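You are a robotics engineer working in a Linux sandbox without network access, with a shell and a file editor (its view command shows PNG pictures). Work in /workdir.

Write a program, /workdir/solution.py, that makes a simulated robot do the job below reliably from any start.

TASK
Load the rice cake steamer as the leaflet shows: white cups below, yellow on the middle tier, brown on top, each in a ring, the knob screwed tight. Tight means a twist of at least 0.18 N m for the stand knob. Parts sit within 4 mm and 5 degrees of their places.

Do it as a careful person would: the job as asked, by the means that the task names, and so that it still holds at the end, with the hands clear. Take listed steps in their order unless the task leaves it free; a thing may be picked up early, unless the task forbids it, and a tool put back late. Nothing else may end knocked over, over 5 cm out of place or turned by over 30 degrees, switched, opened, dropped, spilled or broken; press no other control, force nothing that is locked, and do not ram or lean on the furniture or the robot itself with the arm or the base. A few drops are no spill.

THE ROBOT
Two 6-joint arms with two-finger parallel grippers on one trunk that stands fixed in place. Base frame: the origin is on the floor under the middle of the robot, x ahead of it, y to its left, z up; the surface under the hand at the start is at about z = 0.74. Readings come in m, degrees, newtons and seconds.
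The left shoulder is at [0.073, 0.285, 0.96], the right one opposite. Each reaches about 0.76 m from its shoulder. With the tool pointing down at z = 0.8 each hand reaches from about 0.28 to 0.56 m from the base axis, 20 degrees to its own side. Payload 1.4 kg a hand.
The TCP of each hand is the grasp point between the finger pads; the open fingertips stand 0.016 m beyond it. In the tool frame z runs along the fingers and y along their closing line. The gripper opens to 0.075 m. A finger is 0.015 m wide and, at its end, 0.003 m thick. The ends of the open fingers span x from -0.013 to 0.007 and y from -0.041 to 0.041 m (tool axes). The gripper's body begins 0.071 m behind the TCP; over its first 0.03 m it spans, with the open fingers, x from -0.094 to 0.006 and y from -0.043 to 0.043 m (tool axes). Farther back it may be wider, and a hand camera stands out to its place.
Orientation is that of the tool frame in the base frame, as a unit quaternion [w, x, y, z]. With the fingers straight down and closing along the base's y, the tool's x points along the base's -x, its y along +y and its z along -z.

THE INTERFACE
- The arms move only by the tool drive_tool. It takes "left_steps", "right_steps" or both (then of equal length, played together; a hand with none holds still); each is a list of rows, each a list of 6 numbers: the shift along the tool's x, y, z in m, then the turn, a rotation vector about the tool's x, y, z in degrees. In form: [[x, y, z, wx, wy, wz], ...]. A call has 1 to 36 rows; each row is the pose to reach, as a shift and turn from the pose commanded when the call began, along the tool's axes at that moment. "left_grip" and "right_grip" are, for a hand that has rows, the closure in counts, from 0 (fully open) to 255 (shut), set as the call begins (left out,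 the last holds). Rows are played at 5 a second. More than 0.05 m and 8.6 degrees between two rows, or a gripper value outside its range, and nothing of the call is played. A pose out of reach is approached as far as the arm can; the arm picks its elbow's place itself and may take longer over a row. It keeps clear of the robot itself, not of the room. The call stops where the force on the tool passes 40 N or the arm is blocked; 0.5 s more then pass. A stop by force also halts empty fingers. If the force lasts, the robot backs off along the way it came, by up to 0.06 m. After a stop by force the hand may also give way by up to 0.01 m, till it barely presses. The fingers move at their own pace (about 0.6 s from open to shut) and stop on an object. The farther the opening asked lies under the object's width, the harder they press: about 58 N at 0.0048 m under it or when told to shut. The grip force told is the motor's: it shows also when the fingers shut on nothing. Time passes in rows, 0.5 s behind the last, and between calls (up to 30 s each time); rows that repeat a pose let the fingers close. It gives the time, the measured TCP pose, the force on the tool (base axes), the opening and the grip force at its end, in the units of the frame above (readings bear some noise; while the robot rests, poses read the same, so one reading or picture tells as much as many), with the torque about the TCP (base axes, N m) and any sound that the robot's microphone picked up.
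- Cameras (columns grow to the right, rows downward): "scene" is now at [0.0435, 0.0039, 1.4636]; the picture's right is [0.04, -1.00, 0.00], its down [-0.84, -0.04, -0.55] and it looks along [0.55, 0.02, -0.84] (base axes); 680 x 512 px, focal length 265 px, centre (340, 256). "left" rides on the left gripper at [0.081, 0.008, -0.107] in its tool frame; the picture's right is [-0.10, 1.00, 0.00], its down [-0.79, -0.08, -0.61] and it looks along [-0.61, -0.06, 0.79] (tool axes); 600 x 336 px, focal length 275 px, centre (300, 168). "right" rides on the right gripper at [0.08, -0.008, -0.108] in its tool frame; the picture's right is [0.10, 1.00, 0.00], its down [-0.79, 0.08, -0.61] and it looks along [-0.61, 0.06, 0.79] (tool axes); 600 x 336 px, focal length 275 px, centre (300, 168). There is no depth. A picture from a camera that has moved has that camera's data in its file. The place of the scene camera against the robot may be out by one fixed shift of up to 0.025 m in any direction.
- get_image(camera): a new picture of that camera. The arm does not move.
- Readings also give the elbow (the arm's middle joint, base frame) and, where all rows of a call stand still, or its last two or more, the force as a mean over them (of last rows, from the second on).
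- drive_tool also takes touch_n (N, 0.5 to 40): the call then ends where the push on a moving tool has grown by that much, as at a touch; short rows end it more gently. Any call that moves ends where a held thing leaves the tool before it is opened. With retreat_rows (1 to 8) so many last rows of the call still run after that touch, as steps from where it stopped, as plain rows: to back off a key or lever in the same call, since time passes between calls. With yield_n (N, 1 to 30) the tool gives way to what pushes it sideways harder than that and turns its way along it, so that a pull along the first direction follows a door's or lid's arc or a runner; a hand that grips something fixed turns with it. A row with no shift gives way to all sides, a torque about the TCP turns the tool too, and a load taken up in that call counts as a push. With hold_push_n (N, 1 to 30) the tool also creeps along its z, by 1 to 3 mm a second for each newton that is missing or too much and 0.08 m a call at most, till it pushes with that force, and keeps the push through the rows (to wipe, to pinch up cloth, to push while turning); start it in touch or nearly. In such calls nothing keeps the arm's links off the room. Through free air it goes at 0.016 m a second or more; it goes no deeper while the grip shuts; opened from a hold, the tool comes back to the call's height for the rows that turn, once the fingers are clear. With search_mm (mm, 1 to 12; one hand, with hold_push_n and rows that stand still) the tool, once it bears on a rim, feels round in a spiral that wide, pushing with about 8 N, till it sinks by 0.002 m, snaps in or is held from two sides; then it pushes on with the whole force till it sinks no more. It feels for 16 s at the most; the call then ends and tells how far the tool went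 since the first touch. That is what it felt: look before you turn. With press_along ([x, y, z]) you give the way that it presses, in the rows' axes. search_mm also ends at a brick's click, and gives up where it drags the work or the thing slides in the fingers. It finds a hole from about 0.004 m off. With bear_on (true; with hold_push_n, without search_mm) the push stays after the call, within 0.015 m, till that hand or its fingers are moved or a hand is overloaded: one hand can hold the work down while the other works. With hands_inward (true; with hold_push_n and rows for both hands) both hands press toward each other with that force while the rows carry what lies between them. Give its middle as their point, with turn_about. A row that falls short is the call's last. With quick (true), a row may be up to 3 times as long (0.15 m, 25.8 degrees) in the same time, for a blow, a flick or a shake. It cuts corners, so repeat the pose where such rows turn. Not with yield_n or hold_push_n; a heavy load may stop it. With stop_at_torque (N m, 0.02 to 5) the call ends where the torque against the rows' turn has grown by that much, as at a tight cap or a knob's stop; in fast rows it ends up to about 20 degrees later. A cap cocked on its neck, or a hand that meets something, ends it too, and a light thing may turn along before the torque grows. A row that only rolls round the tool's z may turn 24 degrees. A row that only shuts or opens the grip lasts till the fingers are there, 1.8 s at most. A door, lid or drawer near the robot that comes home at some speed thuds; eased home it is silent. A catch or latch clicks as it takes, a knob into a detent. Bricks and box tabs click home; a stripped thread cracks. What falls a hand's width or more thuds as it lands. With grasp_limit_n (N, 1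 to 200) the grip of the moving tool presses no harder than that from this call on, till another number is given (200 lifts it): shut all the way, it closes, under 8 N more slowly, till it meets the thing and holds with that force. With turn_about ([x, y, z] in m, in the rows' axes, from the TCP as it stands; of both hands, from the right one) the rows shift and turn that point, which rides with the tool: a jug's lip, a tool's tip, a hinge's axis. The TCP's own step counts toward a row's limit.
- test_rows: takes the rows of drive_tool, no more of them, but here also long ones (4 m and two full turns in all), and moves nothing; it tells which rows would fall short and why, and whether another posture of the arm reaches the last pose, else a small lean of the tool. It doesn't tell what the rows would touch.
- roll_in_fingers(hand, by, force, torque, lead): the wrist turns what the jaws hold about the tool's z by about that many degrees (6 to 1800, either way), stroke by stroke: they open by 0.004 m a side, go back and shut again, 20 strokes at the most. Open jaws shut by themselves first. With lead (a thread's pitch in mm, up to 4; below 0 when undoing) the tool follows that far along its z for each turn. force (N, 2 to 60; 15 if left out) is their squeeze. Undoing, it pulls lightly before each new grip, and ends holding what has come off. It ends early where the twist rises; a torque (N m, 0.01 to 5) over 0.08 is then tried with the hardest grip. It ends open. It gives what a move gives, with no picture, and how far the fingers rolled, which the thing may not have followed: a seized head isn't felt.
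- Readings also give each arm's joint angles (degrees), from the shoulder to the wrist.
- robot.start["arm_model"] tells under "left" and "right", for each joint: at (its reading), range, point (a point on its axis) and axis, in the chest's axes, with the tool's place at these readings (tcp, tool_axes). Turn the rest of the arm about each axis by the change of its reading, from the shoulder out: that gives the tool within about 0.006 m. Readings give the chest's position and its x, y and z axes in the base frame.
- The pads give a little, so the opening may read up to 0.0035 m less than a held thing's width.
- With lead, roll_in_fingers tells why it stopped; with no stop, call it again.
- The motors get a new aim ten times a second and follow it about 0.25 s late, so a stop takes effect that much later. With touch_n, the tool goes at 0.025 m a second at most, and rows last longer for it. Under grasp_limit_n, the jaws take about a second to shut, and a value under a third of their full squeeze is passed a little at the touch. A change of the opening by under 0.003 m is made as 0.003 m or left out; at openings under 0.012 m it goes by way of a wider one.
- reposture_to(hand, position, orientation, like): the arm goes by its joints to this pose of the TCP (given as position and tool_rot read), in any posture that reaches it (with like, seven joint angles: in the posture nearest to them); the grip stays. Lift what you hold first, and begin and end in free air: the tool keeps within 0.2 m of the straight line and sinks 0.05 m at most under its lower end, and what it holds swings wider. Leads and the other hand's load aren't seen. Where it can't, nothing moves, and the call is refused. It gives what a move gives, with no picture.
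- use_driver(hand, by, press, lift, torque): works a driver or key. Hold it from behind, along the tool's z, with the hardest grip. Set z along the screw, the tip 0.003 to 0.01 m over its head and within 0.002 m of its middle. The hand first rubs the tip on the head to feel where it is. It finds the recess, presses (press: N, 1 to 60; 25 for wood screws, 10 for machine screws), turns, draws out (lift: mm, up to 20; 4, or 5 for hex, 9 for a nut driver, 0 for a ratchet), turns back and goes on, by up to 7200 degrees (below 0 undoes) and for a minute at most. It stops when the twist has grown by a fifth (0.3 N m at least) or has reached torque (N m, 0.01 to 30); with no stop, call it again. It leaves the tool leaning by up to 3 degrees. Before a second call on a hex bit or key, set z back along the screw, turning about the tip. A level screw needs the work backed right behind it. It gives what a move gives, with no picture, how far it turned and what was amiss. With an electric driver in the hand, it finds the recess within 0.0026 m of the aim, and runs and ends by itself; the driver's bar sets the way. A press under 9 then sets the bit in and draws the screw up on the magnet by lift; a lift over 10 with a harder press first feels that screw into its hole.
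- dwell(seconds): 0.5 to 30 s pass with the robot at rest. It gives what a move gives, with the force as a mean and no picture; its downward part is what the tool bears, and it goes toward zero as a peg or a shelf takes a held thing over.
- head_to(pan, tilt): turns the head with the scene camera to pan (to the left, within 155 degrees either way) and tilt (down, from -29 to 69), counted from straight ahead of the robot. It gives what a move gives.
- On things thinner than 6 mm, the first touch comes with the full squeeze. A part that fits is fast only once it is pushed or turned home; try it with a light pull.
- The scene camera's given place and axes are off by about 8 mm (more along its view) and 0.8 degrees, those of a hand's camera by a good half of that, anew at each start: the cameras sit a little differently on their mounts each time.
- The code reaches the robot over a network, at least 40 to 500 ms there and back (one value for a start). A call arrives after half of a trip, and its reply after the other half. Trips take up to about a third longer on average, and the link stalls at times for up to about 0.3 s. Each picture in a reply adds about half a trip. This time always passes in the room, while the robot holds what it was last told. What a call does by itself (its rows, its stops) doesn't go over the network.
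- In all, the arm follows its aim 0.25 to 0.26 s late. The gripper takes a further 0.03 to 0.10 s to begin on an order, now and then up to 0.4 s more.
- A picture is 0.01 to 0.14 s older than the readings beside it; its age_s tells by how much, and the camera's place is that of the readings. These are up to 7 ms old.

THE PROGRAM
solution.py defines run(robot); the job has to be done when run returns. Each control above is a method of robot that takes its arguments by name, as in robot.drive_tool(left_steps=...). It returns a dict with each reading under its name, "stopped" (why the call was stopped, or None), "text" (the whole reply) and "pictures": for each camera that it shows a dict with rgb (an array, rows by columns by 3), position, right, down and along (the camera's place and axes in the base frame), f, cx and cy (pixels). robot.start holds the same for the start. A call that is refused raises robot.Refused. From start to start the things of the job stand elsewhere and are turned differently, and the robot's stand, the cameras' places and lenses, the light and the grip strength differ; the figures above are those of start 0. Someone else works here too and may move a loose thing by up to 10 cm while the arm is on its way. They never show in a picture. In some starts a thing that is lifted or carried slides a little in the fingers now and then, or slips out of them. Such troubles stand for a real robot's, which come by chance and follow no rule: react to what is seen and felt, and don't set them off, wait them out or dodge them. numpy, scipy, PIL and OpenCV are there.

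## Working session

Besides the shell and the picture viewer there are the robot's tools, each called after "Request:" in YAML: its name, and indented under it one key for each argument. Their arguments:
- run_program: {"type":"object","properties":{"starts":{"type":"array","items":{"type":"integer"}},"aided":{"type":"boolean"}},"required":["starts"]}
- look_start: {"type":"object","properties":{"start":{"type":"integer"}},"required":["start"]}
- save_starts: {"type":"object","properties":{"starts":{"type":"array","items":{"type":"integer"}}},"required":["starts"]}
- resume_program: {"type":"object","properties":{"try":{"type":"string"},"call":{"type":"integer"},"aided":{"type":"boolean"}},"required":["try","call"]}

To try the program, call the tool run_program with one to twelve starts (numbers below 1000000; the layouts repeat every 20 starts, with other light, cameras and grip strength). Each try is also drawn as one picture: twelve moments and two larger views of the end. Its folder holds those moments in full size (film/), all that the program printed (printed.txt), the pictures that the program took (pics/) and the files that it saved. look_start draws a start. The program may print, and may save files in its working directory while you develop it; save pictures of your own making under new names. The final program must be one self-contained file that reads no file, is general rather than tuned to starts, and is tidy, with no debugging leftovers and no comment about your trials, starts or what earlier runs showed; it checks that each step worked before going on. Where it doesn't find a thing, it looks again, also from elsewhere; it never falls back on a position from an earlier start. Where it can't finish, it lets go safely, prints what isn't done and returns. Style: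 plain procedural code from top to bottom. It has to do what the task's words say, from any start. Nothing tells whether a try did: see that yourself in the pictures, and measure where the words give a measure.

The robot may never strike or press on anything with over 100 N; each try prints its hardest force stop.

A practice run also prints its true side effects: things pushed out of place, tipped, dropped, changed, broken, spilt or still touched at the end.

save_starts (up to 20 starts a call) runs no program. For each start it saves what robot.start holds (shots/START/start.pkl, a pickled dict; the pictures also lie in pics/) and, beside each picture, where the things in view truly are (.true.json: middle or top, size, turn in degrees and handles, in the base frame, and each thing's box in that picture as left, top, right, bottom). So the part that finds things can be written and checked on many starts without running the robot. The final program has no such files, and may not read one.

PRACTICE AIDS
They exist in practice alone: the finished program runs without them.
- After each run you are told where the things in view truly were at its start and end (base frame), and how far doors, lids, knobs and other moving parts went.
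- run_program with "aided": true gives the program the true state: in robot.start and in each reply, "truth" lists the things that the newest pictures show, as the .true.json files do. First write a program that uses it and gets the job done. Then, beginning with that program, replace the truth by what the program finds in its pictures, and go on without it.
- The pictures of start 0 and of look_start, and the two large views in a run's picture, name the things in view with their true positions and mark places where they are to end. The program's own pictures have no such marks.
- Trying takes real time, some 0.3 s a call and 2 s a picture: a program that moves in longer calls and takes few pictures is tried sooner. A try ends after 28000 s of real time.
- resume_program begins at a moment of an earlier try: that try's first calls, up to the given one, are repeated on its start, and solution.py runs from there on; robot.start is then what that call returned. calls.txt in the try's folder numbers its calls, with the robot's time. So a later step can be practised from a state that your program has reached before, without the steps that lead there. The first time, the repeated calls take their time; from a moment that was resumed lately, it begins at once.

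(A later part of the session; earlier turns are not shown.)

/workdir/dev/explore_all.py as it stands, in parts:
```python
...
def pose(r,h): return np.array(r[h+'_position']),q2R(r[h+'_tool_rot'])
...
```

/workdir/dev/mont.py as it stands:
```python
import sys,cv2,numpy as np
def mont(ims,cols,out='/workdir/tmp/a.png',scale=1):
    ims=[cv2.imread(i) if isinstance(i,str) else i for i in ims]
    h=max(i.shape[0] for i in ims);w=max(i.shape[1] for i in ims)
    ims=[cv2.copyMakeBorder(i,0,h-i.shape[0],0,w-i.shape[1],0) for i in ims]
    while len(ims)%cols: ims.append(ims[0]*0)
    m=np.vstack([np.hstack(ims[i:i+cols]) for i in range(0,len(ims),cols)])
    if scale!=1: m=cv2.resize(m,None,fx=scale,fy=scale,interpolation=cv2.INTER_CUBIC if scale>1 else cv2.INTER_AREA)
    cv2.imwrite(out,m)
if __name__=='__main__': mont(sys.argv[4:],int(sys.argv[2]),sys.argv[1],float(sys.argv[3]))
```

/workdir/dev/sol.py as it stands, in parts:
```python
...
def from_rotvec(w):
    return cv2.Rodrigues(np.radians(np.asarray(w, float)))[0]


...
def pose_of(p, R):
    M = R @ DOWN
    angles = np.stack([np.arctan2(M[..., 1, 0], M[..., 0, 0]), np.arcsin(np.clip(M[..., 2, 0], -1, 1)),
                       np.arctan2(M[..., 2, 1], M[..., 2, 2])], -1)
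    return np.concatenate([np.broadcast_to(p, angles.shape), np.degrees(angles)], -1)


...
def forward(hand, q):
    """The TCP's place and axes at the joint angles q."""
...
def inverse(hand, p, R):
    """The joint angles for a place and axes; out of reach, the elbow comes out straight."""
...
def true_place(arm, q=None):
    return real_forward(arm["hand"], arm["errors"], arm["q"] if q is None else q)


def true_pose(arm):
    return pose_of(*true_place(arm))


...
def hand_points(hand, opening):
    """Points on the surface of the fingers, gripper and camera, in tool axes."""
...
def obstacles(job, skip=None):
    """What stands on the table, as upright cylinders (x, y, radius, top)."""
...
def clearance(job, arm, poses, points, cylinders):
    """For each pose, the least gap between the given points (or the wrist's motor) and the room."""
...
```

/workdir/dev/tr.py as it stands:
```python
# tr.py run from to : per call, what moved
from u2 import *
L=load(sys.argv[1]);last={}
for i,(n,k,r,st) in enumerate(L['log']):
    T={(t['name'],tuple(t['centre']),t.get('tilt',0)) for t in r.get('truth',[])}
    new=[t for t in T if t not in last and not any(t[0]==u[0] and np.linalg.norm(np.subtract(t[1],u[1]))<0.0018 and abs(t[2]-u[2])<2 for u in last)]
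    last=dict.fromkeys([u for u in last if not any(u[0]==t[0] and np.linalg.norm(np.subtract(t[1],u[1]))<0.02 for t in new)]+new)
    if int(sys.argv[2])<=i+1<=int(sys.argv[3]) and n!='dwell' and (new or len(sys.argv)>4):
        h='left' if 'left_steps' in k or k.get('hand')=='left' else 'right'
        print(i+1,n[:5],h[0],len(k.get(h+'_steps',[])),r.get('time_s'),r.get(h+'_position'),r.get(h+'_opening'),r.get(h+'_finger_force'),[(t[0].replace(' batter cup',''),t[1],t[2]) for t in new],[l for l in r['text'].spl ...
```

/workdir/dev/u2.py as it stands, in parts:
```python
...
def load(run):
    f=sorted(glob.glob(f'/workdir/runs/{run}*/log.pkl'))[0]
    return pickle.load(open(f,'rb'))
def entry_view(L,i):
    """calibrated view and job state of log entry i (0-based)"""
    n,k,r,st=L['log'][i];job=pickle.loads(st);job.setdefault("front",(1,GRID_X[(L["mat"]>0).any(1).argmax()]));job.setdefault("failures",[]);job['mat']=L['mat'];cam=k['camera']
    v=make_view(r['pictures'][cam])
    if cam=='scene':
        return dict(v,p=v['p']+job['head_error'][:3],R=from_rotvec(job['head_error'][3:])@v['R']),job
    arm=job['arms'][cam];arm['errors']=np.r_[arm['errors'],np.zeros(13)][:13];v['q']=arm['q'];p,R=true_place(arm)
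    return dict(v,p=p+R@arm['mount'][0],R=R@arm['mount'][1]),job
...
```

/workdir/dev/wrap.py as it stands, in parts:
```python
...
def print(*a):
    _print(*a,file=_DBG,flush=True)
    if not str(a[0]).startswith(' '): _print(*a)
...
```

```bash
cd /workdir; cat parts/30_space.py; sed -n 1,177p parts/40_move.py
```

```text
# ---------------------------------------------------------------- free space

def hand_points(hand, opening):
    """Points on the surface of the fingers, gripper and camera, in tool axes."""
    half, points = opening / 2, []
    for z in np.linspace(0.016, -0.056, 10):
        back = np.interp(z, [-0.06, -0.02, 0, 0.016], [-0.075, -0.033, -0.019, -0.011])
        thick = np.interp(z, [-0.06, -0.045, -0.012, 0.016], [0.024, 0.021, 0.007, 0.003])
        xs = np.linspace(back, 0.007, int((0.007 - back) / 0.01) + 2)
        points += [(x, s * (half + thick), z) for s in (-1, 1) for x in xs]
        points += [(x, s * half, z) for s in (-1, 1) for x in (back, 0.007)]
    for z, wide, step in ((-0.062, max(half + 0.024, 0.05), 0.01), (-0.08, 0.05, 0.02), (-0.1, 0.05, 0.02)):
        xs, ys = np.linspace(-0.094, 0.007, int(0.1 / step) + 1), np.linspace(-wide, wide, int(0.1 / step) + 1)
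        points += [(x, y, z) for x in xs for y in ys if z > -0.07 or x in xs[[0, -1]] or abs(y) == wide]
    points += [(-0.044 + 0.032 * np.cos(a), 0.032 * np.sin(a), z)
               for a in np.linspace(0, 2 * np.pi, 10, endpoint=False) for z in (-0.125, -0.15)]
    side = 0.008 if hand == "left" else -0.008
    cube = np.stack(np.meshgrid(*[[-0.017, 0, 0.017]] * 3), -1).reshape(-1, 3) @ turn(1, -37.6).T
    bracket = [(x, side * x / 0.08 + y, -0.115 - 0.2 * (0.08 - x))
               for x in np.arange(-0.01, 0.08, 0.012) for y in (-0.007, 0.007)]
    return np.vstack([points, cube + [0.088, side, -0.116], bracket])


def circle(radius, z, count):
    a = np.linspace(0, 2 * np.pi, count, endpoint=False)
    return np.c_[radius * np.cos(a), radius * np.sin(a), np.full(count, z)]


def body_points(arm):
    """The hand's points and those of what it holds."""
    points, held = hand_points(arm["hand"], arm["opening"]), arm["held"]
    if held is None:
        return points
    (upper, lower), height = RADII[held["kind"]], HEIGHTS[held["kind"]]
    if held["kind"] == "tier":
        shape = np.vstack([circle(r, -height, int(r * 450)) for r in np.linspace(0.006, PLATE_R, 7)])
    else:
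        shape = np.vstack([circle(upper, 0, 12), circle(lower, -height, 12)])
    return np.vstack([points, held["p"] + shape @ held["R"].T])


def ring_place(job, ring):
    return job["top"]["p"] + job["top"]["R"] @ turn(2, 45 + 90 * ring) @ [RING_AT, 0, 0]


def from_front(job, points):
    """How far points lie behind the mat's front edge, which is close to the table's."""
    way, edge = job["front"]
    return ((points[..., 0] + 1j * points[..., 1]) / way).real - edge


def middle_of(thing):
    return thing["p"] - HEIGHTS[thing["kind"]] / 2 * thing["R"][:, 2]


def obstacles(job, skip=None):
    """What stands on the table, as upright cylinders (x, y, radius, top)."""
    plate = job["top"]["p"]
    found = [(*plate[:2], PLATE_R, plate[2] + RING_H), (*plate[:2], SLEEVE_R, plate[2] + SLEEVE_H),
             (*plate[:2], POST_R, POST_TOP)]
    found += [(*ring_place(job, ring)[:2], CUP_R, plate[2] + CUP_H) for ring in job["filled"]]
    for thing in job["things"]:
        (x, y, z), slope = middle_of(thing), np.sin(np.radians(lean(thing["R"])))
        radius, top = RADII[thing["kind"]][0], z + abs(thing["p"][2] - z)
        if thing["kind"] == "tier":
            found.append((x, y, radius, top + RING_H + slope * (0.025 if thing is skip else radius)))
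            found += [(x, y, SLEEVE_R, top + SLEEVE_H)] * (thing is not skip)
        elif thing is not skip:
            found.append((x, y, radius + 0.004 * slope, top + radius * slope))
    return np.array(found + job["clutter"])


def clearance(job, arm, poses, points, cylinders):
    """For each pose, the least gap between the given points (or the wrist's motor) and the room."""
    R = axes_of(poses)
    q = inverse(arm["hand"], poses[:, :3], R)
    link = turn(2, q[:, 0]) @ turn(1, q[:, 1] + q[:, 2] + q[:, 3] - 180)
    cloud = np.concatenate([points @ R.transpose(0, 2, 1),
                            WRIST_BODY @ link.transpose(0, 2, 1) - (R @ WRIST_TO_TCP)[:, None]], 1) + poses[:, None, :3]
    x, y, z = cloud.astype(np.float32).transpose(2, 0, 1)
    back = job["back"][np.clip((y - GRID_Y[0]) / GRID, 0, len(GRID_Y) - 1).astype(int)]
    gap = np.minimum.reduce([z - MAT_Z + 0.006, np.maximum(x - 0.17, z - 0.865), y - job["wall"],
                             0.866 * (back - x) + 0.5 * (z - TABLE_Z)]).min(1)
    for cx, cy, radius, top in cylinders:
        near = np.hypot(poses[:, 0] - cx, poses[:, 1] - cy) < radius + 0.22
        near &= z.min(1) < top + 0.04
        if near.any():
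            out, over = np.hypot(x[near] - cx, y[near] - cy) - radius, z[near] - top
            gaps = np.where((out > 0) & (over > 0), np.hypot(out, over), np.maximum(out, over))
            gap[near] = np.minimum(gap[near], gaps.min(1))
    return np.minimum(gap, 0.04)


def to_polar(hand, pose):
    offset = pose[:3] - SHOULDER[hand]
    return np.r_[np.hypot(*offset[:2]), bearing(offset), pose[2], wrap(pose[3] - bearing(offset)), pose[4:]]


def from_polar(hand, polar):
    r, a = polar[..., 0], np.radians(polar[..., 1])
    return np.stack([SHOULDER[hand][0] + r * np.cos(a), SHOULDER[hand][1] + r * np.sin(a), polar[..., 2],
                     polar[..., 1] + polar[..., 3], polar[..., 4], polar[..., 5]], -1)


def leg_length(a, b):
    """The way between two polar poses, with a turn of 7 degrees counted as 0.04 m."""
    d = b - a
    shift = np.linalg.norm([d[0], np.radians(d[1]) * max(a[0], b[0]), d[2]])
    return max(shift, np.linalg.norm([d[1] + d[3], d[4], d[5]]) * 0.04 / 7)


def grow_route(start, end, low, high, free_share, rng):
    """Grow two random trees, from the start and from the end, till they meet; give the corners between, or None."""
    trees = [([start], [None]), ([end], [None])]
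    for step in range(700):
        nodes = trees[step % 2][0]
        target = rng.uniform(low, high)
        if rng.random() < 0.5:
            node = nodes[rng.integers(len(nodes))]
            target = np.clip(node + rng.normal(size=6) * 0.04 / POLAR_SCALE * (rng.random(6) < 0.5), low, high)
        for joining, (nodes, parents) in enumerate((trees[step % 2], trees[1 - step % 2])):
            near = np.linalg.norm((nodes - target) * POLAR_SCALE, axis=1).argmin()
            share = free_share(nodes[near], target)
            if share < 0.1:
                break
            target = nodes[near] + (1 if share == 1 else 0.7 * share) * (target - nodes[near])
            nodes.append(target)
            parents.append(near)
            if joining and share == 1:
                halves = [[len(nodes) - 1] for nodes, _ in trees]
                for half, (_, parents) in zip(halves, trees):
                    while half[-1]:
                        half.append(parents[half[-1]])
                return [trees[0][0][i] for i in halves[0][::-1]] + [trees[1][0][i] for i in halves[1][1:]]
    return None


def shorten(route, free_share, rng):
    """Drop corners from a route, and pull the others toward the line between their neighbours."""
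    for _ in range(5):
        i = 0
        while i < len(route) - 2:
            reach = next((j for j in range(len(route) - 1, i + 1, -1) if free_share(route[i], route[j]) == 1), i + 1)
            route, i = route[:i + 1] + route[reach:], i + 1
        for i in list(range(1, len(route) - 1)) * 5:
            between = route[i - 1] + rng.uniform(0.2, 0.8) * (route[i + 1] - route[i - 1])
            corner = route[i] + rng.uniform(0.2, 1) * (between - route[i]) * (rng.random(6) < 0.5)
            if free_share(route[i - 1], corner) == free_share(corner, route[i + 1]) == 1:
                route[i] = corner
    return route


def plan_route(job, arm, goal):
    """The corners (polar poses) of a short, clear route that keeps a load well over the table, or None."""
    hand, points, cylinders = arm["hand"], body_points(arm), obstacles(job)
    start, end = to_polar(hand, true_pose(arm)), to_polar(hand, goal)
    ends = from_polar(hand, np.array([start, end]))
    end_gaps, end_room = clearance(job, arm, ends, points, cylinders), joint_room(arm, ends)

    def free_share(a, b):
        poses = from_polar(hand, np.linspace(a, b, int(np.linalg.norm((b - a) * POLAR_SCALE) / 0.01) + 2)[1:])
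        away = np.linalg.norm(poses[:, None, :3] - ends[:, :3], axis=2)
        away += 0.001 * abs(wrap(poses[:, None, 3] - ends[:, 3]))
        needed = (np.minimum(end_gaps - 0.002, 0.01) + 10 * margin * np.maximum(away - 0.03, 0)).min(1)
        free = joint_room(arm, poses) > np.minimum((end_room - 0.5 + 20 * away).min(1), 1)
        if arm["held"] is not None:
            depth = (from_front(job, ends) - 0.015 + 0.3 * np.minimum(away, 0.2)).min(1)
            free &= from_front(job, poses) > np.minimum(depth, inward)
        free &= clearance(job, arm, poses, points, cylinders) >= np.minimum(needed, margin)
        return 1 if free.all() else free.argmin() / len(free)

    low = np.clip(np.minimum(start, end) - [0.12, 20, 0.01, 45, 0, 0], [0.2, *[-180] * 5], [0.3, 180, 2, 180, 90, 90])
    high = np.maximum(np.maximum(start, end) + [0.03, 20, 0.05, 45, 0, 0], [0, -180, 1.0, -180, -90, -90])
    rng = np.random.default_rng(int(arm["reply"]["time_s"] * 10))
    for margin, inward, tip in ((0.022, 0.1, 0), (0.015, 0.07, 0), (0.015, 0.03, 0), (0.009, -1, 0), (0.012, 0, 1)):
        slant = np.eye(6)[4] * (15 if arm["held"] is None else tip * CARRY_SLANTS[arm["held"]["kind"]])
        route = [start, end]
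        if free_share(start, end) < 1:
            route = grow_route(start, end, low - slant, high + slant, free_share, rng)
        if route is not None:
            return shorten(route, free_share, rng)
    return None


# ---------------------------------------------------------------- moving

def read_joints(reply, hand):
    """The motors' angles, refined by the finer reading of the TCP's place."""
    p = np.array(reply[hand + "_position"])
    q = np.array(reply[hand + "_joint angles"])[[0, 1, 3, 4, 5, 6]] * [1, 1, 1, 1, -1, -1] + [0, 0, 0, 0, 90, 0]
    if hand == "left":
        q *= [-1, 1, 1, 1, -1, -1]
    places = forward(hand, q + np.vstack([np.zeros(6), 0.01 * np.eye(6)]))[0]
    slopes = (places[1:] - places[0]).T / 0.01
    return q + slopes.T @ np.linalg.solve(slopes @ slopes.T + 1e-6 * np.eye(3), p - places[0])


def new_arm(start, hand):
    q = read_joints(start, hand)
    p, R = forward(hand, q)
    view = make_view(start["pictures"][hand])
    mount = R.T @ (view["p"] - p), R.T @ view["R"]
    return {"hand": hand, "q": q, "aim": q, "aim_known": False, "errors": np.zeros(13), "told_mount": mount,
            "mount": mount, "lag": JOINT_LAG.copy(), "nudge": 0.75 * JOINT_LAG, "opening": FULL_OPENING,
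            "held": None, "reply": start}


def take_readings(job, reply):
    for hand, arm in job["arms"].items():
        q = read_joints(reply, hand)
        arm["aim"] = arm["aim"] if arm["aim_known"] else q
        arm.update(q=q - JOINT_GIVE * (arm["aim"] - q), opening=reply[hand + "_opening"], reply=reply)


def drive(job, arm, aims, opening=None, **options):
    """Play motor aims as rows. False where the robot cut the call short."""
    hand, aims = arm["hand"], list(aims)
    if opening is not None:
        options[hand + "_grip"] = int(np.clip(round(255 * (1 - opening / FULL_OPENING)), 0, 255))
    while aims:
        p0, R0 = forward(hand, arm["aim"])
        rows, last = [np.zeros(6)], arm["aim"]
        while aims and len(rows) <= 36 and np.linalg.norm(rows[-1][3:]) < 100:
            for share in (1, 0.5, 0.25, 0.1, 0.02):
                aim = last + share * (aims[0] - last)
                p, R = forward(hand, aim)
                row = np.r_[R0.T @ (p - p0), to_rotvec(R0.T @ R)]
                if np.linalg.norm((row - rows[-1])[:3]) < 0.049 and np.linalg.norm((row - rows[-1])[3:]) < 8.5:
                    break
            if share == 1:
                aims.pop(0)
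            rows.append(row)
            last = aim
        reply = job["robot"].drive_tool(**{hand + "_steps": np.array(rows[1:]).tolist()}, **options)
        cut_short = reply["stopped"] or "as far as the arm can" in reply["text"]
        arm["aim"] = last
        for either in job["arms"].values():
            either["aim_known"] &= not cut_short
        take_readings(job, reply)
        if cut_short:
            return False
    return True


def reset_aim(job, arm):
    """In free air, set the motors' aim to a known value."""
    q = np.clip(arm["q"], JOINT_LOW, JOINT_HIGH)
    p, R = forward(arm["hand"], q)
    x, y, z, w = Rotation.from_matrix(R).as_quat().tolist()
    try:
        reply = job["robot"].reposture_to(hand=arm["hand"], position=p.tolist(), orientation=[w, x, y, z])
    except job["robot"].Refused:
        return
    arm.update(aim=q, aim_known=not reply["stopped"])
    take_readings(job, reply)


def point_slopes(arm, point, q):
    """Where a point of the tool is, and how it moves with each joint."""
    p, R = true_place(arm, q + np.vstack([np.zeros(6), 0.01 * np.eye(6)]))
    places = p + R @ point
    return places[0], (places[1:] - places[0]) / 0.01


def bearing_aim(arm, q):
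    """The motor aims that bear the held thing, or press it down, at the angles q, friction aside."""
    held = arm["held"]
    if held is None:
        return q.copy()
    lift = WEIGHTS[held["kind"]] - held.get("press", 0)
    return q + JOINT_SOFTNESS * lift * np.degrees(point_slopes(arm, held["p"], q)[1][:, 2])


def lags(arm, q):
    """How far each joint stays behind its aim, back and forth; the shoulder's friction grows with the reach."""
    p, R = forward(arm["hand"], q)
    reach = flat_distance(p + R @ [-0.04, 0, -0.1], SHOULDER[arm["hand"]])
    return arm["lag"] * [1, (reach + 0.04) / 0.46, 1, 1, 1, 1]


def within_reach(q):
    """Joint angles with too straight an elbow bent again, which draws the wrist back toward the shoulder."""
    return q + np.maximum(JOINT_LOW[2] - q[..., 2:3], 0) * [0, -0.49, 1, -0.51, 0, 0]


def paced(arm, path):
    """Add rows to a path where the elbow is nearly straight: there the links catch up with the motors only slowly."""
    path = np.vstack([arm["q"], path])
    links = inverse(arm["hand"], *true_place(arm, path))
    bend = np.maximum(np.minimum(path[:, 2], links[:, 2]) - STRAIGHT_ELBOW, 10)
    change = abs(np.diff(links - path, axis=0)).max(1) + abs(np.diff(4.5 / np.sin(np.radians(bend))))
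    rows = np.r_[0, np.cumsum(np.maximum(change, 1))]
    times = np.linspace(0, rows[-1], int(rows[-1] + 1.7))[1:]
    return np.stack([np.interp(times, rows, angles) for angles in path.T], 1)


def follow(job, arm, path, opening=None, **options):
    """Follow motor angles, leading each joint by the lag that its friction causes."""
    path = paced(arm, within_reach(path))
    steps = np.diff(np.vstack([arm["q"], path]), axis=0)
    lead, aims = np.clip(arm["aim"] - bearing_aim(arm, arm["q"]), *lags(arm, arm["q"])), []
    for q, step in zip(path, steps):
        lead = np.clip(lead + 6 * step, *lags(arm, q))
        aims.append(np.clip(bearing_aim(arm, q) + lead, JOINT_LOW - 1.5, JOINT_HIGH + 1.5))
    done = drive(job, arm, aims + aims[-1:] * 2, opening, **options)
    if done and arm["aim_known"] and arm["held"] is None and np.linalg.norm(steps.sum(0)) > 25:
        ratio = (arm["aim"] - arm["q"]) / lags(arm, arm["q"])
        slid = (np.outer([-1, 1], steps[-3:].sum(0)) > 0.5) & (ratio > 0)
        arm["lag"] = np.clip(arm["lag"] * (1 + 0.15 * slid * (ratio - 1)) / JOINT_LAG, 0.5, 1.7) * JOINT_LAG
    return done


def eased(start, end, rows):
    """Rows from start to end that begin and end gently."""
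    pace = np.minimum(np.minimum(np.arange(rows) + 0.7, rows - np.arange(rows) - 0.6), 2.5)
    return start + (np.cumsum(pace) / pace.sum())[:, None] * (end - start)


def travel(job, arm, goal, opening=None):
    """Go to a pose by a clear route, once the other arm is out of the way."""
    other = job["arms"]["left" if arm["hand"] == "right" else "right"]
    if goal is not PARK[arm["hand"]] and not park(job, other):
        return False
    if not arm["aim_known"]:
        reset_aim(job, arm)
    route = plan_route(job, arm, goal)
    if route is None:
        return False
    stride = 0.042 if arm["held"] is None else 0.032
    legs = [eased(a, b, int(leg_length(a, b) / stride + 2.8))
            for a, b in zip(route, route[1:]) if leg_length(a, b) > 0.001]
    polar = np.vstack(legs + [route[-1]])
    return follow(job, arm, joints_for(arm, from_polar(arm["hand"], polar)), opening)


def straight(job, arm, goal, stride=0.012):
    """Go to a nearby pose in a straight line."""
    start = true_pose(arm)
    goal = np.r_[goal[:3], start[3] + wrap(goal[3] - start[3]), goal[4:]]
    rows = int(max(np.linalg.norm(goal[:3] - start[:3]) / stride, np.linalg.norm(goal[3:] - start[3:]) / 5) + 2.5)
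    return follow(job, arm, joints_for(arm, eased(start, goal, rows)))


def slack(arm):
    """The motor aims that leave every joint where it is, in the middle of its friction."""
    return bearing_aim(arm, arm["q"]) + lags(arm, arm["q"]).mean(0)


def landing(arm, point, q, z):
    """Where a point of the tool comes down to the height z if the shoulder alone lowers the arm."""
    place, slopes = point_slopes(arm, point, q)
    return place if z is None else place + slopes[1] * (z - place[2]) / slopes[1, 2]


def swung_up(arm, pose, height):
    """The pose from which the shoulder alone lowers the arm by this height to a given pose."""
    q = joints_for(arm, pose)
    q[1] += height / point_slopes(arm, GRIP_POINT, q)[1][1, 2]
    return pose_of(*true_place(arm, q))
```

```bash
cd /workdir; cat dev/u2.py; ls runs/049_start169/ runs/049_start169/pics | tr '\n' ' ' | cut -c1-3000; sed -n 410,422p runs/049_start169/calls.txt | cut -c1-200
```

```text
import sys,pickle,glob,json,cv2,numpy as np
sys.path.insert(0,'/workdir/dev')
from mont import mont
from sol import *
np.set_printoptions(precision=4,suppress=True,linewidth=170)
def load(run):
    f=sorted(glob.glob(f'/workdir/runs/{run}*/log.pkl'))[0]
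    return pickle.load(open(f,'rb'))
def entry_view(L,i):
    """calibrated view and job state of log entry i (0-based)"""
    n,k,r,st=L['log'][i];job=pickle.loads(st);job.setdefault("front",(1,GRID_X[(L["mat"]>0).any(1).argmax()]));job.setdefault("failures",[]);job['mat']=L['mat'];cam=k['camera']
    v=make_view(r['pictures'][cam])
    if cam=='scene':
        return dict(v,p=v['p']+job['head_error'][:3],R=from_rotvec(job['head_error'][3:])@v['R']),job
    arm=job['arms'][cam];arm['errors']=np.r_[arm['errors'],np.zeros(13)][:13];v['q']=arm['q'];p,R=true_place(arm)
    return dict(v,p=p+R@arm['mount'][0],R=R@arm['mount'][1]),job
def bgr(v): return np.clip(v['rgb'],0,255).astype(np.uint8)[...,::-1].copy()
def images(L,cam=None): return [i for i,e in enumerate(L['log']) if e[0]=='get_image' and (cam is None or e[1]['camera']==cam or (cam=='hand' and e[1]['camera']!='scene'))]
def read_place(reply, hand):
    w, x, y, z = reply[hand + "_tool_rot"]
    return np.array(reply[hand + "_position"]), Rotation.from_quat([x, y, z, w]).as_matrix()
runs/049_start169/: calls.txt debug.txt film film.png log.pkl pics printed.txt solution.py state_166.pkl state_193.pkl state_288.pkl state_317.pkl state_40.pkl state_416.pkl  runs/049_start169/pics: 000_left.json 000_left.png 000_right.json 000_right.png 000_scene.json 000_scene.png 007_scene.json 007_scene.png 012_left.json 012_left.png 016_left.json 016_left.png 020_left.json 020_left.png 024_left.json 024_left.png 028_left.json 028_left.png 032_left.json 032_left.png 038_right.json 038_right.png 042_right.json 042_right.png 046_right.json 046_right.png 050_right.json 050_right.png 053_scene.json 053_scene.png 054_scene.json 054_scene.png 059_left.json 059_left.png 063_left.json 063_left.png 072_left.json 072_left.png 088_left.json 088_left.png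 095_right.json 095_right.png 098_right.json 098_right.png 107_right.json 107_right.png 120_right.json 120_right.png 123_right.json 123_right.png 129_right.json 129_right.png 137_right.json 137_right.png 145_right.json 145_right.png 156_right.json 156_right.png 160_right.json 160_right.png 177_left.json 177_left.png 181_left.json 181_left.png 189_left.json 189_left.png 199_left.json 199_left.png 202_left.json 202_left.png 206_left.json 206_left.png 209_left.json 209_left.png 218_left.json 218_left.png 223_left.json 223_left.png 232_left.json 232_left.png 238_right.json 238_right.png 242_right.json 242_right.png 249_right.json 249_right.png 260_right.json 260_right.png 264_right.json 264_right.png 268_right.json 268_right.png 275_right.json 275_right.png 283_right.json 283_right.png 286_right.json 286_right.png 289_right.json 289_right.png 297_right.json 297_right.png 303_right.json 303_right.png 306_right.json 306_right.png 309_right.json 309_right.png 317_right.json 317_right.png 325_right.json 325_right.png 331_left.json 331_left.png 334_left.json 334_left.png 337_left.json 337_left.png 340_left.json 340_left.png 348_left.json 348_left.png 355_left.json 355_left.png 364_left.json 364_left.png 370_right.json 370_right.png 373_right.json 373_right.png 380_right.json 380_right.png 388_right.json 388_right.png 391_right.json 391_right.png 394_right.json 394_right.png 402_right.json 402_right.png 411_right.json 411_right.png 414_right.json 414_right.png 417_right.json 417_right.png 426_right.json 426_right.png 433_right.json 433_right.png 437_right.json 437_right.png 440_right.json 440_right.png 448_right.json 448_right.png 458_right.json 458_right.png 464_left.json 464_left.png 468_left.json 468_left.png 471_left.json 471_left.png 475_left.json 475_left.png 482_left.json 482_left.png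 490_left.json 490_left.png 493_left.json 493_left.png 501_left.json 501_left.png 647_left.json 647_left.png 
410 871.9 s drive_tool
411 873.2 s dwell
412 873.6 s get_image
413 877.3 s drive_tool
414 878.6 s dwell
415 880.0 s dwell
416 880.4 s get_image
417 886.4 s drive_tool
418 887.7 s dwell
419 888.1 s get_image
420 891.2 s drive_tool
421 892.6 s dwell
422 893.0 s get_image
```

```bash
cd /workdir/dev; cat > t100.py <<'E'
from u2 import *
L=load(sys.argv[1]);log=L['log'];c=int(sys.argv[2])
v,job=entry_view(L,c-2)
n,k,r,st=log[c-1];hand='left' if 'left_steps' in k else 'right';arm=job['arms'][hand]
print('start',true_pose(arm).round(3),'opening',arm['opening'],'top',job['top'],job['filled'],[(t['kind'],t['p']) for t in job['things']],job['clutter'])
print(arm['errors'].round(1))
p0,R0=forward(hand,arm['aim']);cyl=obstacles(job);print(cyl)
q=arm['aim']
for row in k[hand+'_steps']:
    p=p0+R0@row[:3];R=R0@from_rotvec(np.array(row[3:]))
    q=inverse(hand,p,R);pt,Rt=true_place(arm,q);pose=pose_of(pt,Rt)
    pts=hand_points(hand,0.06);cloud=pt+pts@Rt.T
    g=[clearance(job,arm,pose[None],pts,cyl[i:i+1])[0] for i in range(len(cyl))]
    print(pose.round(3),q.round(),(np.array(g)*1000).round())
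print(r['text'][:600])
E
python3 t100.py 049_start169 417
```

```text
start [ 0.314  0.086  0.948  7.244  9.891 -0.218] opening 0.075 top {'p': array([0.3643, 0.0537, 0.8548]), 'R': array([[ 0.9997,  0.0227,  0.    ],
       [-0.0227,  0.9997,  0.    ],
       [ 0.    ,  0.    ,  1.    ]])} [2, 3, 0, 1] [('knob', array([0.2214, 0.0675, 0.7751]))] []
[ 0.9  0.3  0.4 -1.9 -3.7 -5.   0.6  0.9  0.5 -0.9 -0.   0.   0. ]
[[0.3643 0.0537 0.0825 0.8598]
 [0.3643 0.0537 0.011  0.8938]
 [0.3643 0.0537 0.004  0.909 ]
 [0.3267 0.0177 0.024  0.8828]
 [0.4002 0.0161 0.024  0.8828]
 [0.4019 0.0896 0.024  0.8828]
 [0.3284 0.0913 0.024  0.8828]
 [0.2213 0.0675 0.015  0.7752]]
[ 0.308  0.082  0.948  4.253  9.437 -1.331] [-39.  14.  95.  65.   8.  47.] [40. 40. 40. 40. 40. 40. 40. 40.]
[ 0.299  0.08   0.936 -0.906  7.358 -0.678] [-40.  15.  96.  64.   7.  43.] [40. 40. 40. 40. 40. 40. 38. 40.]
[ 0.287  0.077  0.922 -8.381  4.687 -0.274] [-42.  17.  97.  63.   5.  37.] [40. 40. 40. 30. 40. 40. 25. 40.]
[  0.274   0.074   0.914 -15.811   2.729  -0.418] [-43.  18.  99.  63.   4.  32.] [38. 40. 40. 34. 40. 40. 19. 40.]
[  0.262   0.072   0.905 -22.949   0.861  -0.549] [-45.  18. 100.  62.   3.  27.] [30. 40. 40. 40. 40. 40. 21. 40.]
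[  0.255   0.071   0.9   -27.116  -0.224  -0.621] [-47.  19. 100.  62.   2.  24.] [27. 40. 40. 40. 40. 40. 22. 40.]
[  0.253   0.071   0.899 -28.308  -0.533  -0.641] [-47.  19. 100.  62.   2.  23.] [26. 40. 40. 40. 40. 40. 23. 40.]
[  0.248   0.074   0.898 -30.334  -2.215  -0.424] [-47.  20. 100.  64.   2.  21.] [28. 40. 40. 40. 40. 40. 26. 40.]
[  0.246   0.071   0.895 -35.338  -3.319  -0.758] [-48.  21.  99.  64.   1.  17.] [24. 40. 40. 40. 40. 40. 25. 40.]
[  0.24    0.07    0.886 -42.689  -5.631  -0.957] [-50.  23.  98.  65.   1.  11.] [21. 40. 32. 40. 40. 40. 23. 40.]
[  0.236   0.074   0.877 -50.034  -8.375   0.578] [-52.  26.  98.  66.   3.   6.] [17. 33. 32. 32. 33. 33. 21. 33.]
[  0.229   0.075   0.867 -57.093 -11.17    0.497] [-54.  28.  98.  66.   4.   1.] [15. 24. 24. 21. 24. 24. 24. 24.]
[  0.223   0.078   0.861 -61.217 -13.211   0.4  ] [-56.  29.  99.  67.   5.  -2.] [14. 18. 18. 14. 18. 18. 18. 18.]
[  0.222   0.079   0.859 -62.399 -13.874   0.354] [-56.  29.  99.  67.   5.  -2.] [14. 16. 16. 13. 16. 16. 16. 16.]
[  0.224   0.076   0.856 -64.134 -14.602   0.412] [-57.  31.  98.  67.   5.  -3.] [10. 15. 15.  7. 15. 15. 15. 15.]
[  0.223   0.074   0.843 -68.373 -17.859   0.355] [-58.  35.  95.  68.   7.  -6.] [ 0. 12. 12. -2. 12. 12. 12. 12.]
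[  0.223   0.072   0.826 -74.369 -22.448   0.269] [-60.  41.  92.  70.   9.  -9.] [-3.  8.  8.  8.  8.  8.  8.  8.]
[  0.223   0.071   0.816 -77.873 -25.119   0.214] [-61.  44.  90.  71.  10. -11.] [-1.  4.  4.  4.  4.  4.  4.  4.]
[  0.222   0.07    0.813 -78.876 -25.881   0.198] [-62.  45.  90.  71.  11. -12.] [-0.  4.  4.  4.  4.  4.  4.  4.]
[  0.222   0.07    0.813 -78.876 -25.881   0.198] [-62.  45.  90.  71.  11. -12.] [-0.  4.  4.  4.  4.  4.  4.  4.]
[  0.222   0.07    0.813 -78.876 -25.881   0.198] [-62.  45.  90.  71.  11. -12.] [-0.  4.  4.  4.  4.  4.  4.  4.]
[  0.222   0.07    0.813 -78.876 -25.881   0.198] [-62.  45.  90.  71.  11. -12.] [-0.  4.  4.  4.  4.  4.  4.  4.]
time_s: 886.4
left_position: [0.2262, 0.0711, 0.8252]
left_tool_rot: [-0.159, 0.59, 0.773, 0.169]
left_wrist_force: [-1.0, 2.2, -0.4]
left_mean force: [-0.86, 2.36, 0.43]
left_torque: [-0.03, -0.01, 0.03]
left_opening: 0.052
left_finger_force: 0.2
left_joint angles: [61.5, 43.9, 0.0, 90.7, 70.4, 99.9, -11.0]
left_elbow: [0.1568, 0.1221, 1.15]
right_position: [0.2497, -0.3671, 0.9862]
right_tool_rot: [-0.01, 0.083, 0.996, 0.016]
right_wrist_force: [1.0, -0.6, 0.3]
right_mean force: [1.29, -0.24, 0.44]
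right_torque: [0.0, 0.0, -0.01]
right_opening: 0.0621
right_finger_force: 0.0
right_joint angl
```

```bash
cd /workdir; cat parts/60_plan.py; grep -n "plan_route\|travel(" parts/*.py
```

```text
# ---------------------------------------------------------------- choosing a grip

def pose_at(point, angles, tool_point=GRIP_POINT):
    """The poses with these angles that put a point of the tool at a point of the room."""
    angles = np.asarray(angles, float)
    R = axes_of(np.concatenate([np.zeros(angles.shape), angles], -1))
    return np.concatenate([point - R @ tool_point, angles], -1)


def opening_for(thing):
    """How wide the fingers open to take a thing: less than usual where it stands in a cramped place."""
    return OPENINGS[thing["kind"]] - 0.008 * thing.get("cramped", False)


def rate_poses(job, arm, poses, opening, skip=None, lift=HOVER):
    """A mark for each working pose, from its room to move and its gap to other things; under 0 is unfit."""
    marks, points, cylinders = np.full(len(poses), -9.0), hand_points(arm["hand"], opening), obstacles(job, skip)
    room = np.minimum(joint_room(arm, poses), joint_room(arm, raised(poses, lift)) + 1)
    fit, tips = room > 0, points[:, 2] > -0.005
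    if fit.any():
        gap = np.minimum(clearance(job, arm, poses[fit], points[~tips], cylinders),
                         clearance(job, arm, raised(poses[fit], 0.008), points[tips], cylinders))
        marks[fit] = np.minimum(np.minimum(room[fit] / 10, 1), np.minimum((gap - 0.002) / 0.01, 1))
    return marks


def rate_grips(job, arm, poses, opening, skip=None, lift=HOVER):
    """As rate_poses, but marked down: an awkward hand, a camera over the robot's base, a pose like a failed one."""
    marks = rate_poses(job, arm, poses, opening, skip, lift)
    heading, tilt = wrap(poses[:, 3] - bearing(poses - np.r_[SHOULDER[arm["hand"]], 0, 0, 0])), poses[:, 4]
    favour = 1 - abs(heading) / 900 - abs(tilt - 5) / 150 - 0.3 * (tilt > 35)
    favour *= np.where((poses[:, :3] + axes_of(poses) @ arm["mount"][0])[:, 0] < 0.17, 0.3, 1)
    for hand, pose in job["failures"]:
        alike = (np.linalg.norm(poses[:, :3] - pose[:3], axis=1) < 0.02) & (hand == arm["hand"])
        favour *= 1 - alike * np.where(abs(wrap(poses[:, 3] - pose[3])) + abs(tilt - pose[4]) < 30, 0.5, 0.1)
    return marks * np.where(marks > 0, np.maximum(favour, 0.01), 1)


def grip_table(job, arm, point, opening, skip=None, lift=HOVER):
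    """Poses that grip at a point, and their marks, in rows of one tilt and columns of one heading."""
    tilt, heading = np.meshgrid(TILTS, HEADINGS, indexing="ij")
    poses = pose_at(point, np.dstack([bearing(point - SHOULDER[arm["hand"]]) + heading, tilt, 0 * tilt]))
    return poses, rate_grips(job, arm, poses.reshape(-1, 6), opening, skip, lift).reshape(tilt.shape)


def best_grips(job, arm, point, kind, thing=None, lift=HOVER):
    """For each tilt, the best pose for taking or leaving a thing that is gripped at this point, and its mark."""
    poses, marks = grip_table(job, arm, point, opening_for(thing) if thing else OPENINGS[kind], thing, lift)
    return poses[np.arange(len(TILTS)), marks.argmax(1)], marks.max(1)


def righting_grip(job, arm, thing):
    """The best angles to grip a thing across its width however it lies, so as to right it, and their mark."""
    heading, tilt = (grid.ravel() for grid in np.meshgrid(np.arange(0, 360, 6.0), np.arange(-180, 180, 5.0)))
    angles = pose_of(np.zeros(3), thing["R"] @ turn(2, heading) @ turn(1, -tilt) @ DOWN)[:, 3:]
    fit = (angles[:, 1] >= TILTS[0]) & (angles[:, 1] <= TILTS[-1] + 11) & (abs(angles[:, 2]) < 13)
    marks = rate_grips(job, arm, pose_at(grip_place(thing), angles[fit]), opening_for(thing), thing)
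    left_over = np.maximum(abs(tilt[fit] - 7) - 30 - 90 * (lean(thing["R"]) > UPTURNED), 0)
    marks *= (1 - abs(angles[fit, 2]) / 60) / (1 + (left_over / 20) ** 2)
    return angles[fit][marks.argmax()], marks.max()


def crosswise_grip(job, arm, thing):
    """The best angles to grip a lying thing round its middle, from end to end if need be, and their mark."""
    middle = grip_place(dict(thing, grip=-HEIGHTS[thing["kind"]] / 2))
    poses, marks = grip_table(job, arm, middle, opening_for(thing), thing)
    skew = (axes_of(poses)[..., 1] @ thing["R"][:, 2]) ** 2
    marks *= 0.08 * (1 - 2 * skew * (1 - skew))
    return poses.reshape(-1, 6)[marks.argmax(), 3:], marks.max()


def is_lying(thing):
    return FALLEN < lean(thing["R"]) < UPTURNED


def grip_place(thing):
    """Where a thing is gripped: on its axis, but a lying knob just over it, so that the fingertips clear the mat."""
    over = 0.004 if thing["kind"] == "knob" and is_lying(thing) else 0
    return thing["p"] + thing.get("grip", GRIP_HEIGHTS[thing["kind"]]) * thing["R"][:, 2] + over * UP


def standing_grip(kind, spot):
    """Where a thing is gripped that stands upright on a spot."""
    return spot + UP * (HEIGHTS[kind] + GRIP_HEIGHTS[kind])


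def best_pair(takes, leaves):
    """The mark of the best tilt for taking a thing and leaving it, and the angles for both."""
    marks = np.minimum(takes[1], leaves[1])
    return marks.max(), takes[0][marks.argmax(), 3:], leaves[0][marks.argmax(), 3:]


def spot_cost(job, spot, near):
    """A place's distance from a given one, and more for lying close to the table's front edge."""
    return flat_distance(spot, near) + 2 * max(0.08 - from_front(job, spot), 0)


def free_spots(job, near, radius, gap, count):
    """Places on the mat for a thing of some radius, with a gap all round, the nearest to a given place first."""
    step = 12 if gap > 0.01 else 6
    X, Y = np.meshgrid(GRID_X[::step], GRID_Y[::step], indexing="ij")
    free = (job["mat"][::step, ::step] > min(radius, 0.04) + gap - 0.008) & (X + radius < job["back"][::step])
    for x, y, size, _ in obstacles(job):
        free &= np.hypot(X - x, Y - y) > size + radius + gap
    spots = np.c_[X[free], Y[free], np.full(free.sum(), MAT_Z)]
    return sorted(spots, key=lambda spot: spot_cost(job, spot, near))[:count]


def plan_move(job, things, seats):
    """The best move of one of these things to one of the seats {name: place}, or to a stop on the mat, or None.

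    It is (arm, thing, angles to take it, angles to leave it, the seat's name or None, the place).
    """
    if not things:
        return None
    kind, arms = things[0]["kind"], job["arms"]
    takes = {(hand, i): best_grips(job, arms[hand], grip_place(thing), kind, thing)
             for hand in HANDS for i, thing in enumerate(things)}
    able = [hand for hand in HANDS if kind != "knob" or plan_stroke(job, arms[hand])] or HANDS
    leaves = {(hand, name): best_grips(job, arms[hand], standing_grip(kind, seat), kind, lift=0.035)
              for hand in able for name, seat in seats.items()}
    ease = {name: max(leaves[hand, name][1].max() for hand in able) for name in seats}
    options = []
    for (hand, i), grips in takes.items():
        for name, seat in seats.items() if hand in able else []:
            mark, first, last = best_pair(grips, leaves[hand, name])
            if mark > max(0.1, min(0.45, 0.8 * ease[name], 0.8 * max(takes[h, i][1].max() for h in HANDS))):
                options.append((mark - 1.5 * ease[name], (arms[hand], things[i], first, last, name, seat)))
    for spot in [] if options else free_spots(job, np.array([0.42, 0.02]), CUP_R, 0.02, 40):
        there = {hand: best_grips(job, arms[hand], standing_grip(kind, spot), kind) for hand in HANDS}
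        onward = max(best_pair(there[hand], leave)[0] for (hand, _), leave in leaves.items())
        for (hand, i), grips in takes.items():
            mark, first, last = best_pair(grips, there[hand])
            if mark > 0 and onward > 0.1:
                worth = min(mark, onward) + 0.2 * (mark + onward)
                options.append((worth, (arms[hand], things[i], first, last, None, spot)))
        if options and max(option[0] for option in options) > 0.95:
            break
    return max(options, key=lambda option: option[0])[1] if options else None


parts/30_space.py:153:def plan_route(job, arm, goal):
parts/40_move.py:135:def travel(job, arm, goal, opening=None):
parts/40_move.py:142:    route = plan_route(job, arm, goal)
parts/40_move.py:238:    return np.linalg.norm(true_pose(arm)[:3] - PARK[arm["hand"]][:3]) < 0.03 or travel(job, arm, PARK[arm["hand"]])
parts/50_calib.py:171:            if pose is not None and travel(job, arm, pose):
parts/55_find.py:250:        if pose is not None and travel(job, arm, pose, FULL_OPENING):
parts/55_find.py:290:        if not found and joint_room(arm, pose) > 2 and travel(job, arm, pose):
parts/70_cups.py:125:    if not travel(job, arm, raised(pose_at(grip_place(thing), angles), HOVER), opening=opening):
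parts/70_cups.py:189:    arrived = travel(job, arm, raised(pose, HOVER + edge / 2)) and straight(job, arm, raised(pose, edge + 0.006))
parts/70_cups.py:309:    if not travel(job, arm, raised(pose_at(ring_place(job, ring), angles, foot_of(arm)), 0.038)):
parts/72_stand.py:47:    if mark < 0 or not travel(job, arm, raised(pose, 0.03), OPENINGS["stand"]) or not see_top(job, look(job, arm)):
parts/75_tiers.py:38:    if not travel(job, arm, raised(pose_at(tip, angles, foot_of(arm)), 0.022)):
```

```bash
cd /workdir/dev; F='trim True\|see_top True\|see_again  True\|stops so far\|check_ring True'; grep -v "$F" ../runs/049_start177/debug.txt | sed -n '/\[48[0-9]\]/,$p' | head -30 | cut -c1-200; python3 tr.py 049_start177 484 500 all | cut -c1-420
```

```text
  [482] check_ring None 0.37 [-0.7 -0.9 -1. ] lean 1.1 (0.1s)
  [485] fill_rings True (14.7s)
  [492] straight False off [-6.   3.5 -7.5] room 56.5 (0.0s)
  [493] straight True off [-0.3  2.9 14.5] room 26.7 (0.0s)
  [495] sink n=2 off [ 45.2 -19.5  57.3]
  [497] straight True off [ 2.3  0.3 17.5] room 6.8 (0.0s)
  [499] see_top False [0. 0. 0.] 0.0
  [499] find_stand False (0.0s)
  [499] plan_stroke None (0.0s)
  [499] plan_stroke None (0.0s)
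shift 485 499 level 1 4 [0.525 0.077] aim [0.585 0.052] got [0.629 0.036] ease -9.00
 STEP add_tier t=928 call 499
  [499] plan_stroke None (0.0s)
  [499] plan_stroke None (0.0s)
  [499] plan_stroke (array([14.164, 40.   ,  0.   ]), array([-60.836,  40.   ,   0.   ])) (0.0s)
  [499] plan_stroke (array([12.4642, 40.    ,  0.    ]), array([-62.5358,  40.    ,   0.    ])) (0.0s)
  [499] plan_stroke (array([10.7985, 40.    ,  0.    ]), array([-64.2015,  40.    ,   0.    ])) (0.0s)
  [499] plan_stroke (array([ 1.971, 40.   ,  0.   ]), array([-58.029,  40.   ,   0.   ])) (0.0s)
  [499] plan_stroke None (0.0s)
  [499] plan_stroke None (0.0s)
  [499] plan_stroke (array([30.105, 40.   ,  0.   ]), array([-74.895,  40.   ,   0.   ])) (0.0s)
  [499] plan_stroke (array([27.3505, 40.    ,  0.    ]), array([-77.6495,  40.    ,   0.    ])) (0.0s)
  [499] plan_stroke (array([17.1581, 35.    ,  0.    ]), array([-72.8419,  35.    ,   0.    ])) (0.0s)
  [499] plan_stroke (array([ 7.5708, 40.    ,  0.    ]), array([-67.4292,  40.    ,   0.    ])) (0.0s)
  [499] plan_stroke (array([-8.5731, 40.    ,  0.    ]), array([-53.5731,  40.    ,   0.    ])) (0.0s)
  [499] plan_stroke (array([34.6229, 40.    ,  0.    ]), array([-70.3771,  40.    ,   0.    ])) (0.0s)
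  [499] plan_stroke (array([38.8414, 35.    ,  0.    ]), array([-81.1586,  35.    ,   0.    ])) (0.0s)
  [499] plan_stroke (array([34.6998, 30.    ,  0.    ]), array([-85.3002,  30.    ,   0.    ])) (0.0s)
  [499] plan_stroke (array([30.666, 35.   ,  0.   ]), array([-89.334,  35.   ,   0.   ])) (0.0s)
  [499] plan_stroke (array([12.6555, 35.    ,  0.    ]), array([-77.3445,  35.    ,   0.    ])) (0.0s)
485 get_i r 0 None None None None [] []
486 drive l 14 905.7 [0.5238, 0.0743, 0.9308] 0.0399 0.0 [] []
488 get_i r 0 None None None None [] []
489 drive l 9 909.3 [0.522, 0.0727, 0.9023] 0.0399 0.1 [] []
490 drive l 1 910.1 [0.5228, 0.0744, 0.903] 0.0399 0.2 [] []
491 drive l 2 911.2 [0.5225, 0.0736, 0.903] 0.0076 51.8 [] []
492 drive l 7 913.7 [0.5163, 0.0759, 0.9039] 0.0076 51.9 [('white', (0.482, 0.042, 0.785), 0), ('white', (0.555, 0.046, 0.785), 0), ('steamer stand', (0.518, 0.081, 0.83), 0), ('yellow', (0.48, 0.117, 0.828), 0), ('yellow', (0.555, 0.044, 0.827), 0), ('white', (0.553, 0.117, 0.785), 0), ('steamer tier', (0.519, 0.081, 0.831), 0), ('yellow', (0.553, 0.118, 0.827), 0), ('yellow', (0.481, 0.042, 0.827), 0), ('white', (0
493 drive l 23 918.9 [0.5826, 0.0508, 0.9274] 0.0076 51.5 [('yellow', (0.622, 0.089, 0.848), 3), ('yellow', (0.548, 0.089, 0.845), 3), ('white', (0.623, 0.087, 0.806), 3), ('white', (0.551, 0.086, 0.803), 3), ('steamer stand', (0.586, 0.052, 0.85), 3), ('yellow', (0.622, 0.015, 0.85), 3), ('white', (0.552, 0.013, 0.805), 3), ('steamer tier', (0.586, 0.052, 0.851), 3), ('yellow', (0.549, 0.014, 0.847), 3), ('white', (
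494 drive l 7 920.9 [0.5985, 0.0443, 0.9432] 0.0076 52.0 [('steamer tier', (0.606, 0.043, 0.866), 7), ('white', (0.647, 0.005, 0.826), 7), ('white', (0.646, 0.077, 0.822), 7), ('yellow', (0.642, 0.079, 0.864), 7), ('yellow', (0.569, 0.079, 0.856), 7), ('yellow', (0.569, 0.004, 0.86), 7), ('white', (0.575, 0.075, 0.815), 7), ('steamer stand', (0.606, 0.043, 0.865), 7), ('white', (0.575, 0.002, 0.819), 7), ('yellow', (
495 drive l 8 923.0 [0.6265, 0.0324, 0.9617] 0.0076 51.9 [('white', (0.686, -0.012, 0.852), 14), ('white', (0.616, 0.057, 0.829), 14), ('yellow', (0.605, 0.063, 0.87), 14), ('yellow', (0.677, 0.064, 0.885), 14), ('steamer tier', (0.641, 0.027, 0.885), 14), ('white', (0.615, -0.016, 0.837), 14), ('yellow', (0.605, -0.011, 0.877), 14), ('steamer stand', (0.642, 0.027, 0.884), 14), ('yellow', (0.677, -0.009, 0.893), 14)
496 drive l 4 924.4 [0.6559, 0.0189, 1.0399] 0.0407 0.1 [('yellow', (0.608, 0.079, 0.825), 15), ('white', (0.616, 0.071, 0.785), 15), ('white', (0.681, -0.006, 0.811), 15), ('white', (0.609, -0.002, 0.798), 15), ('steamer tier', (0.641, 0.04, 0.843), 15), ('yellow', (0.646, 0.157, 0.782), 138), ('yellow', (0.485, 0.044, 0.774), 82), ('brown', (0.659, -0.062, 0.768), 15), ('white', (0.688, 0.066, 0.798), 15), ('steame
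497 drive l 8 926.6 [0.6581, 0.0197, 1.0758] 0.0407 0.1 [('yellow', (0.695, 0.242, 0.761), 79), ('yellow', (0.371, -0.01, 0.77), 79), ('brown', (0.361, -0.055, 0.764), 0)] []
499 get_i r 0 None None None None [] []
500 repos l 0 934.0 [0.6581, 0.0197, 1.0728] 0.0407 0.1 [] []
```

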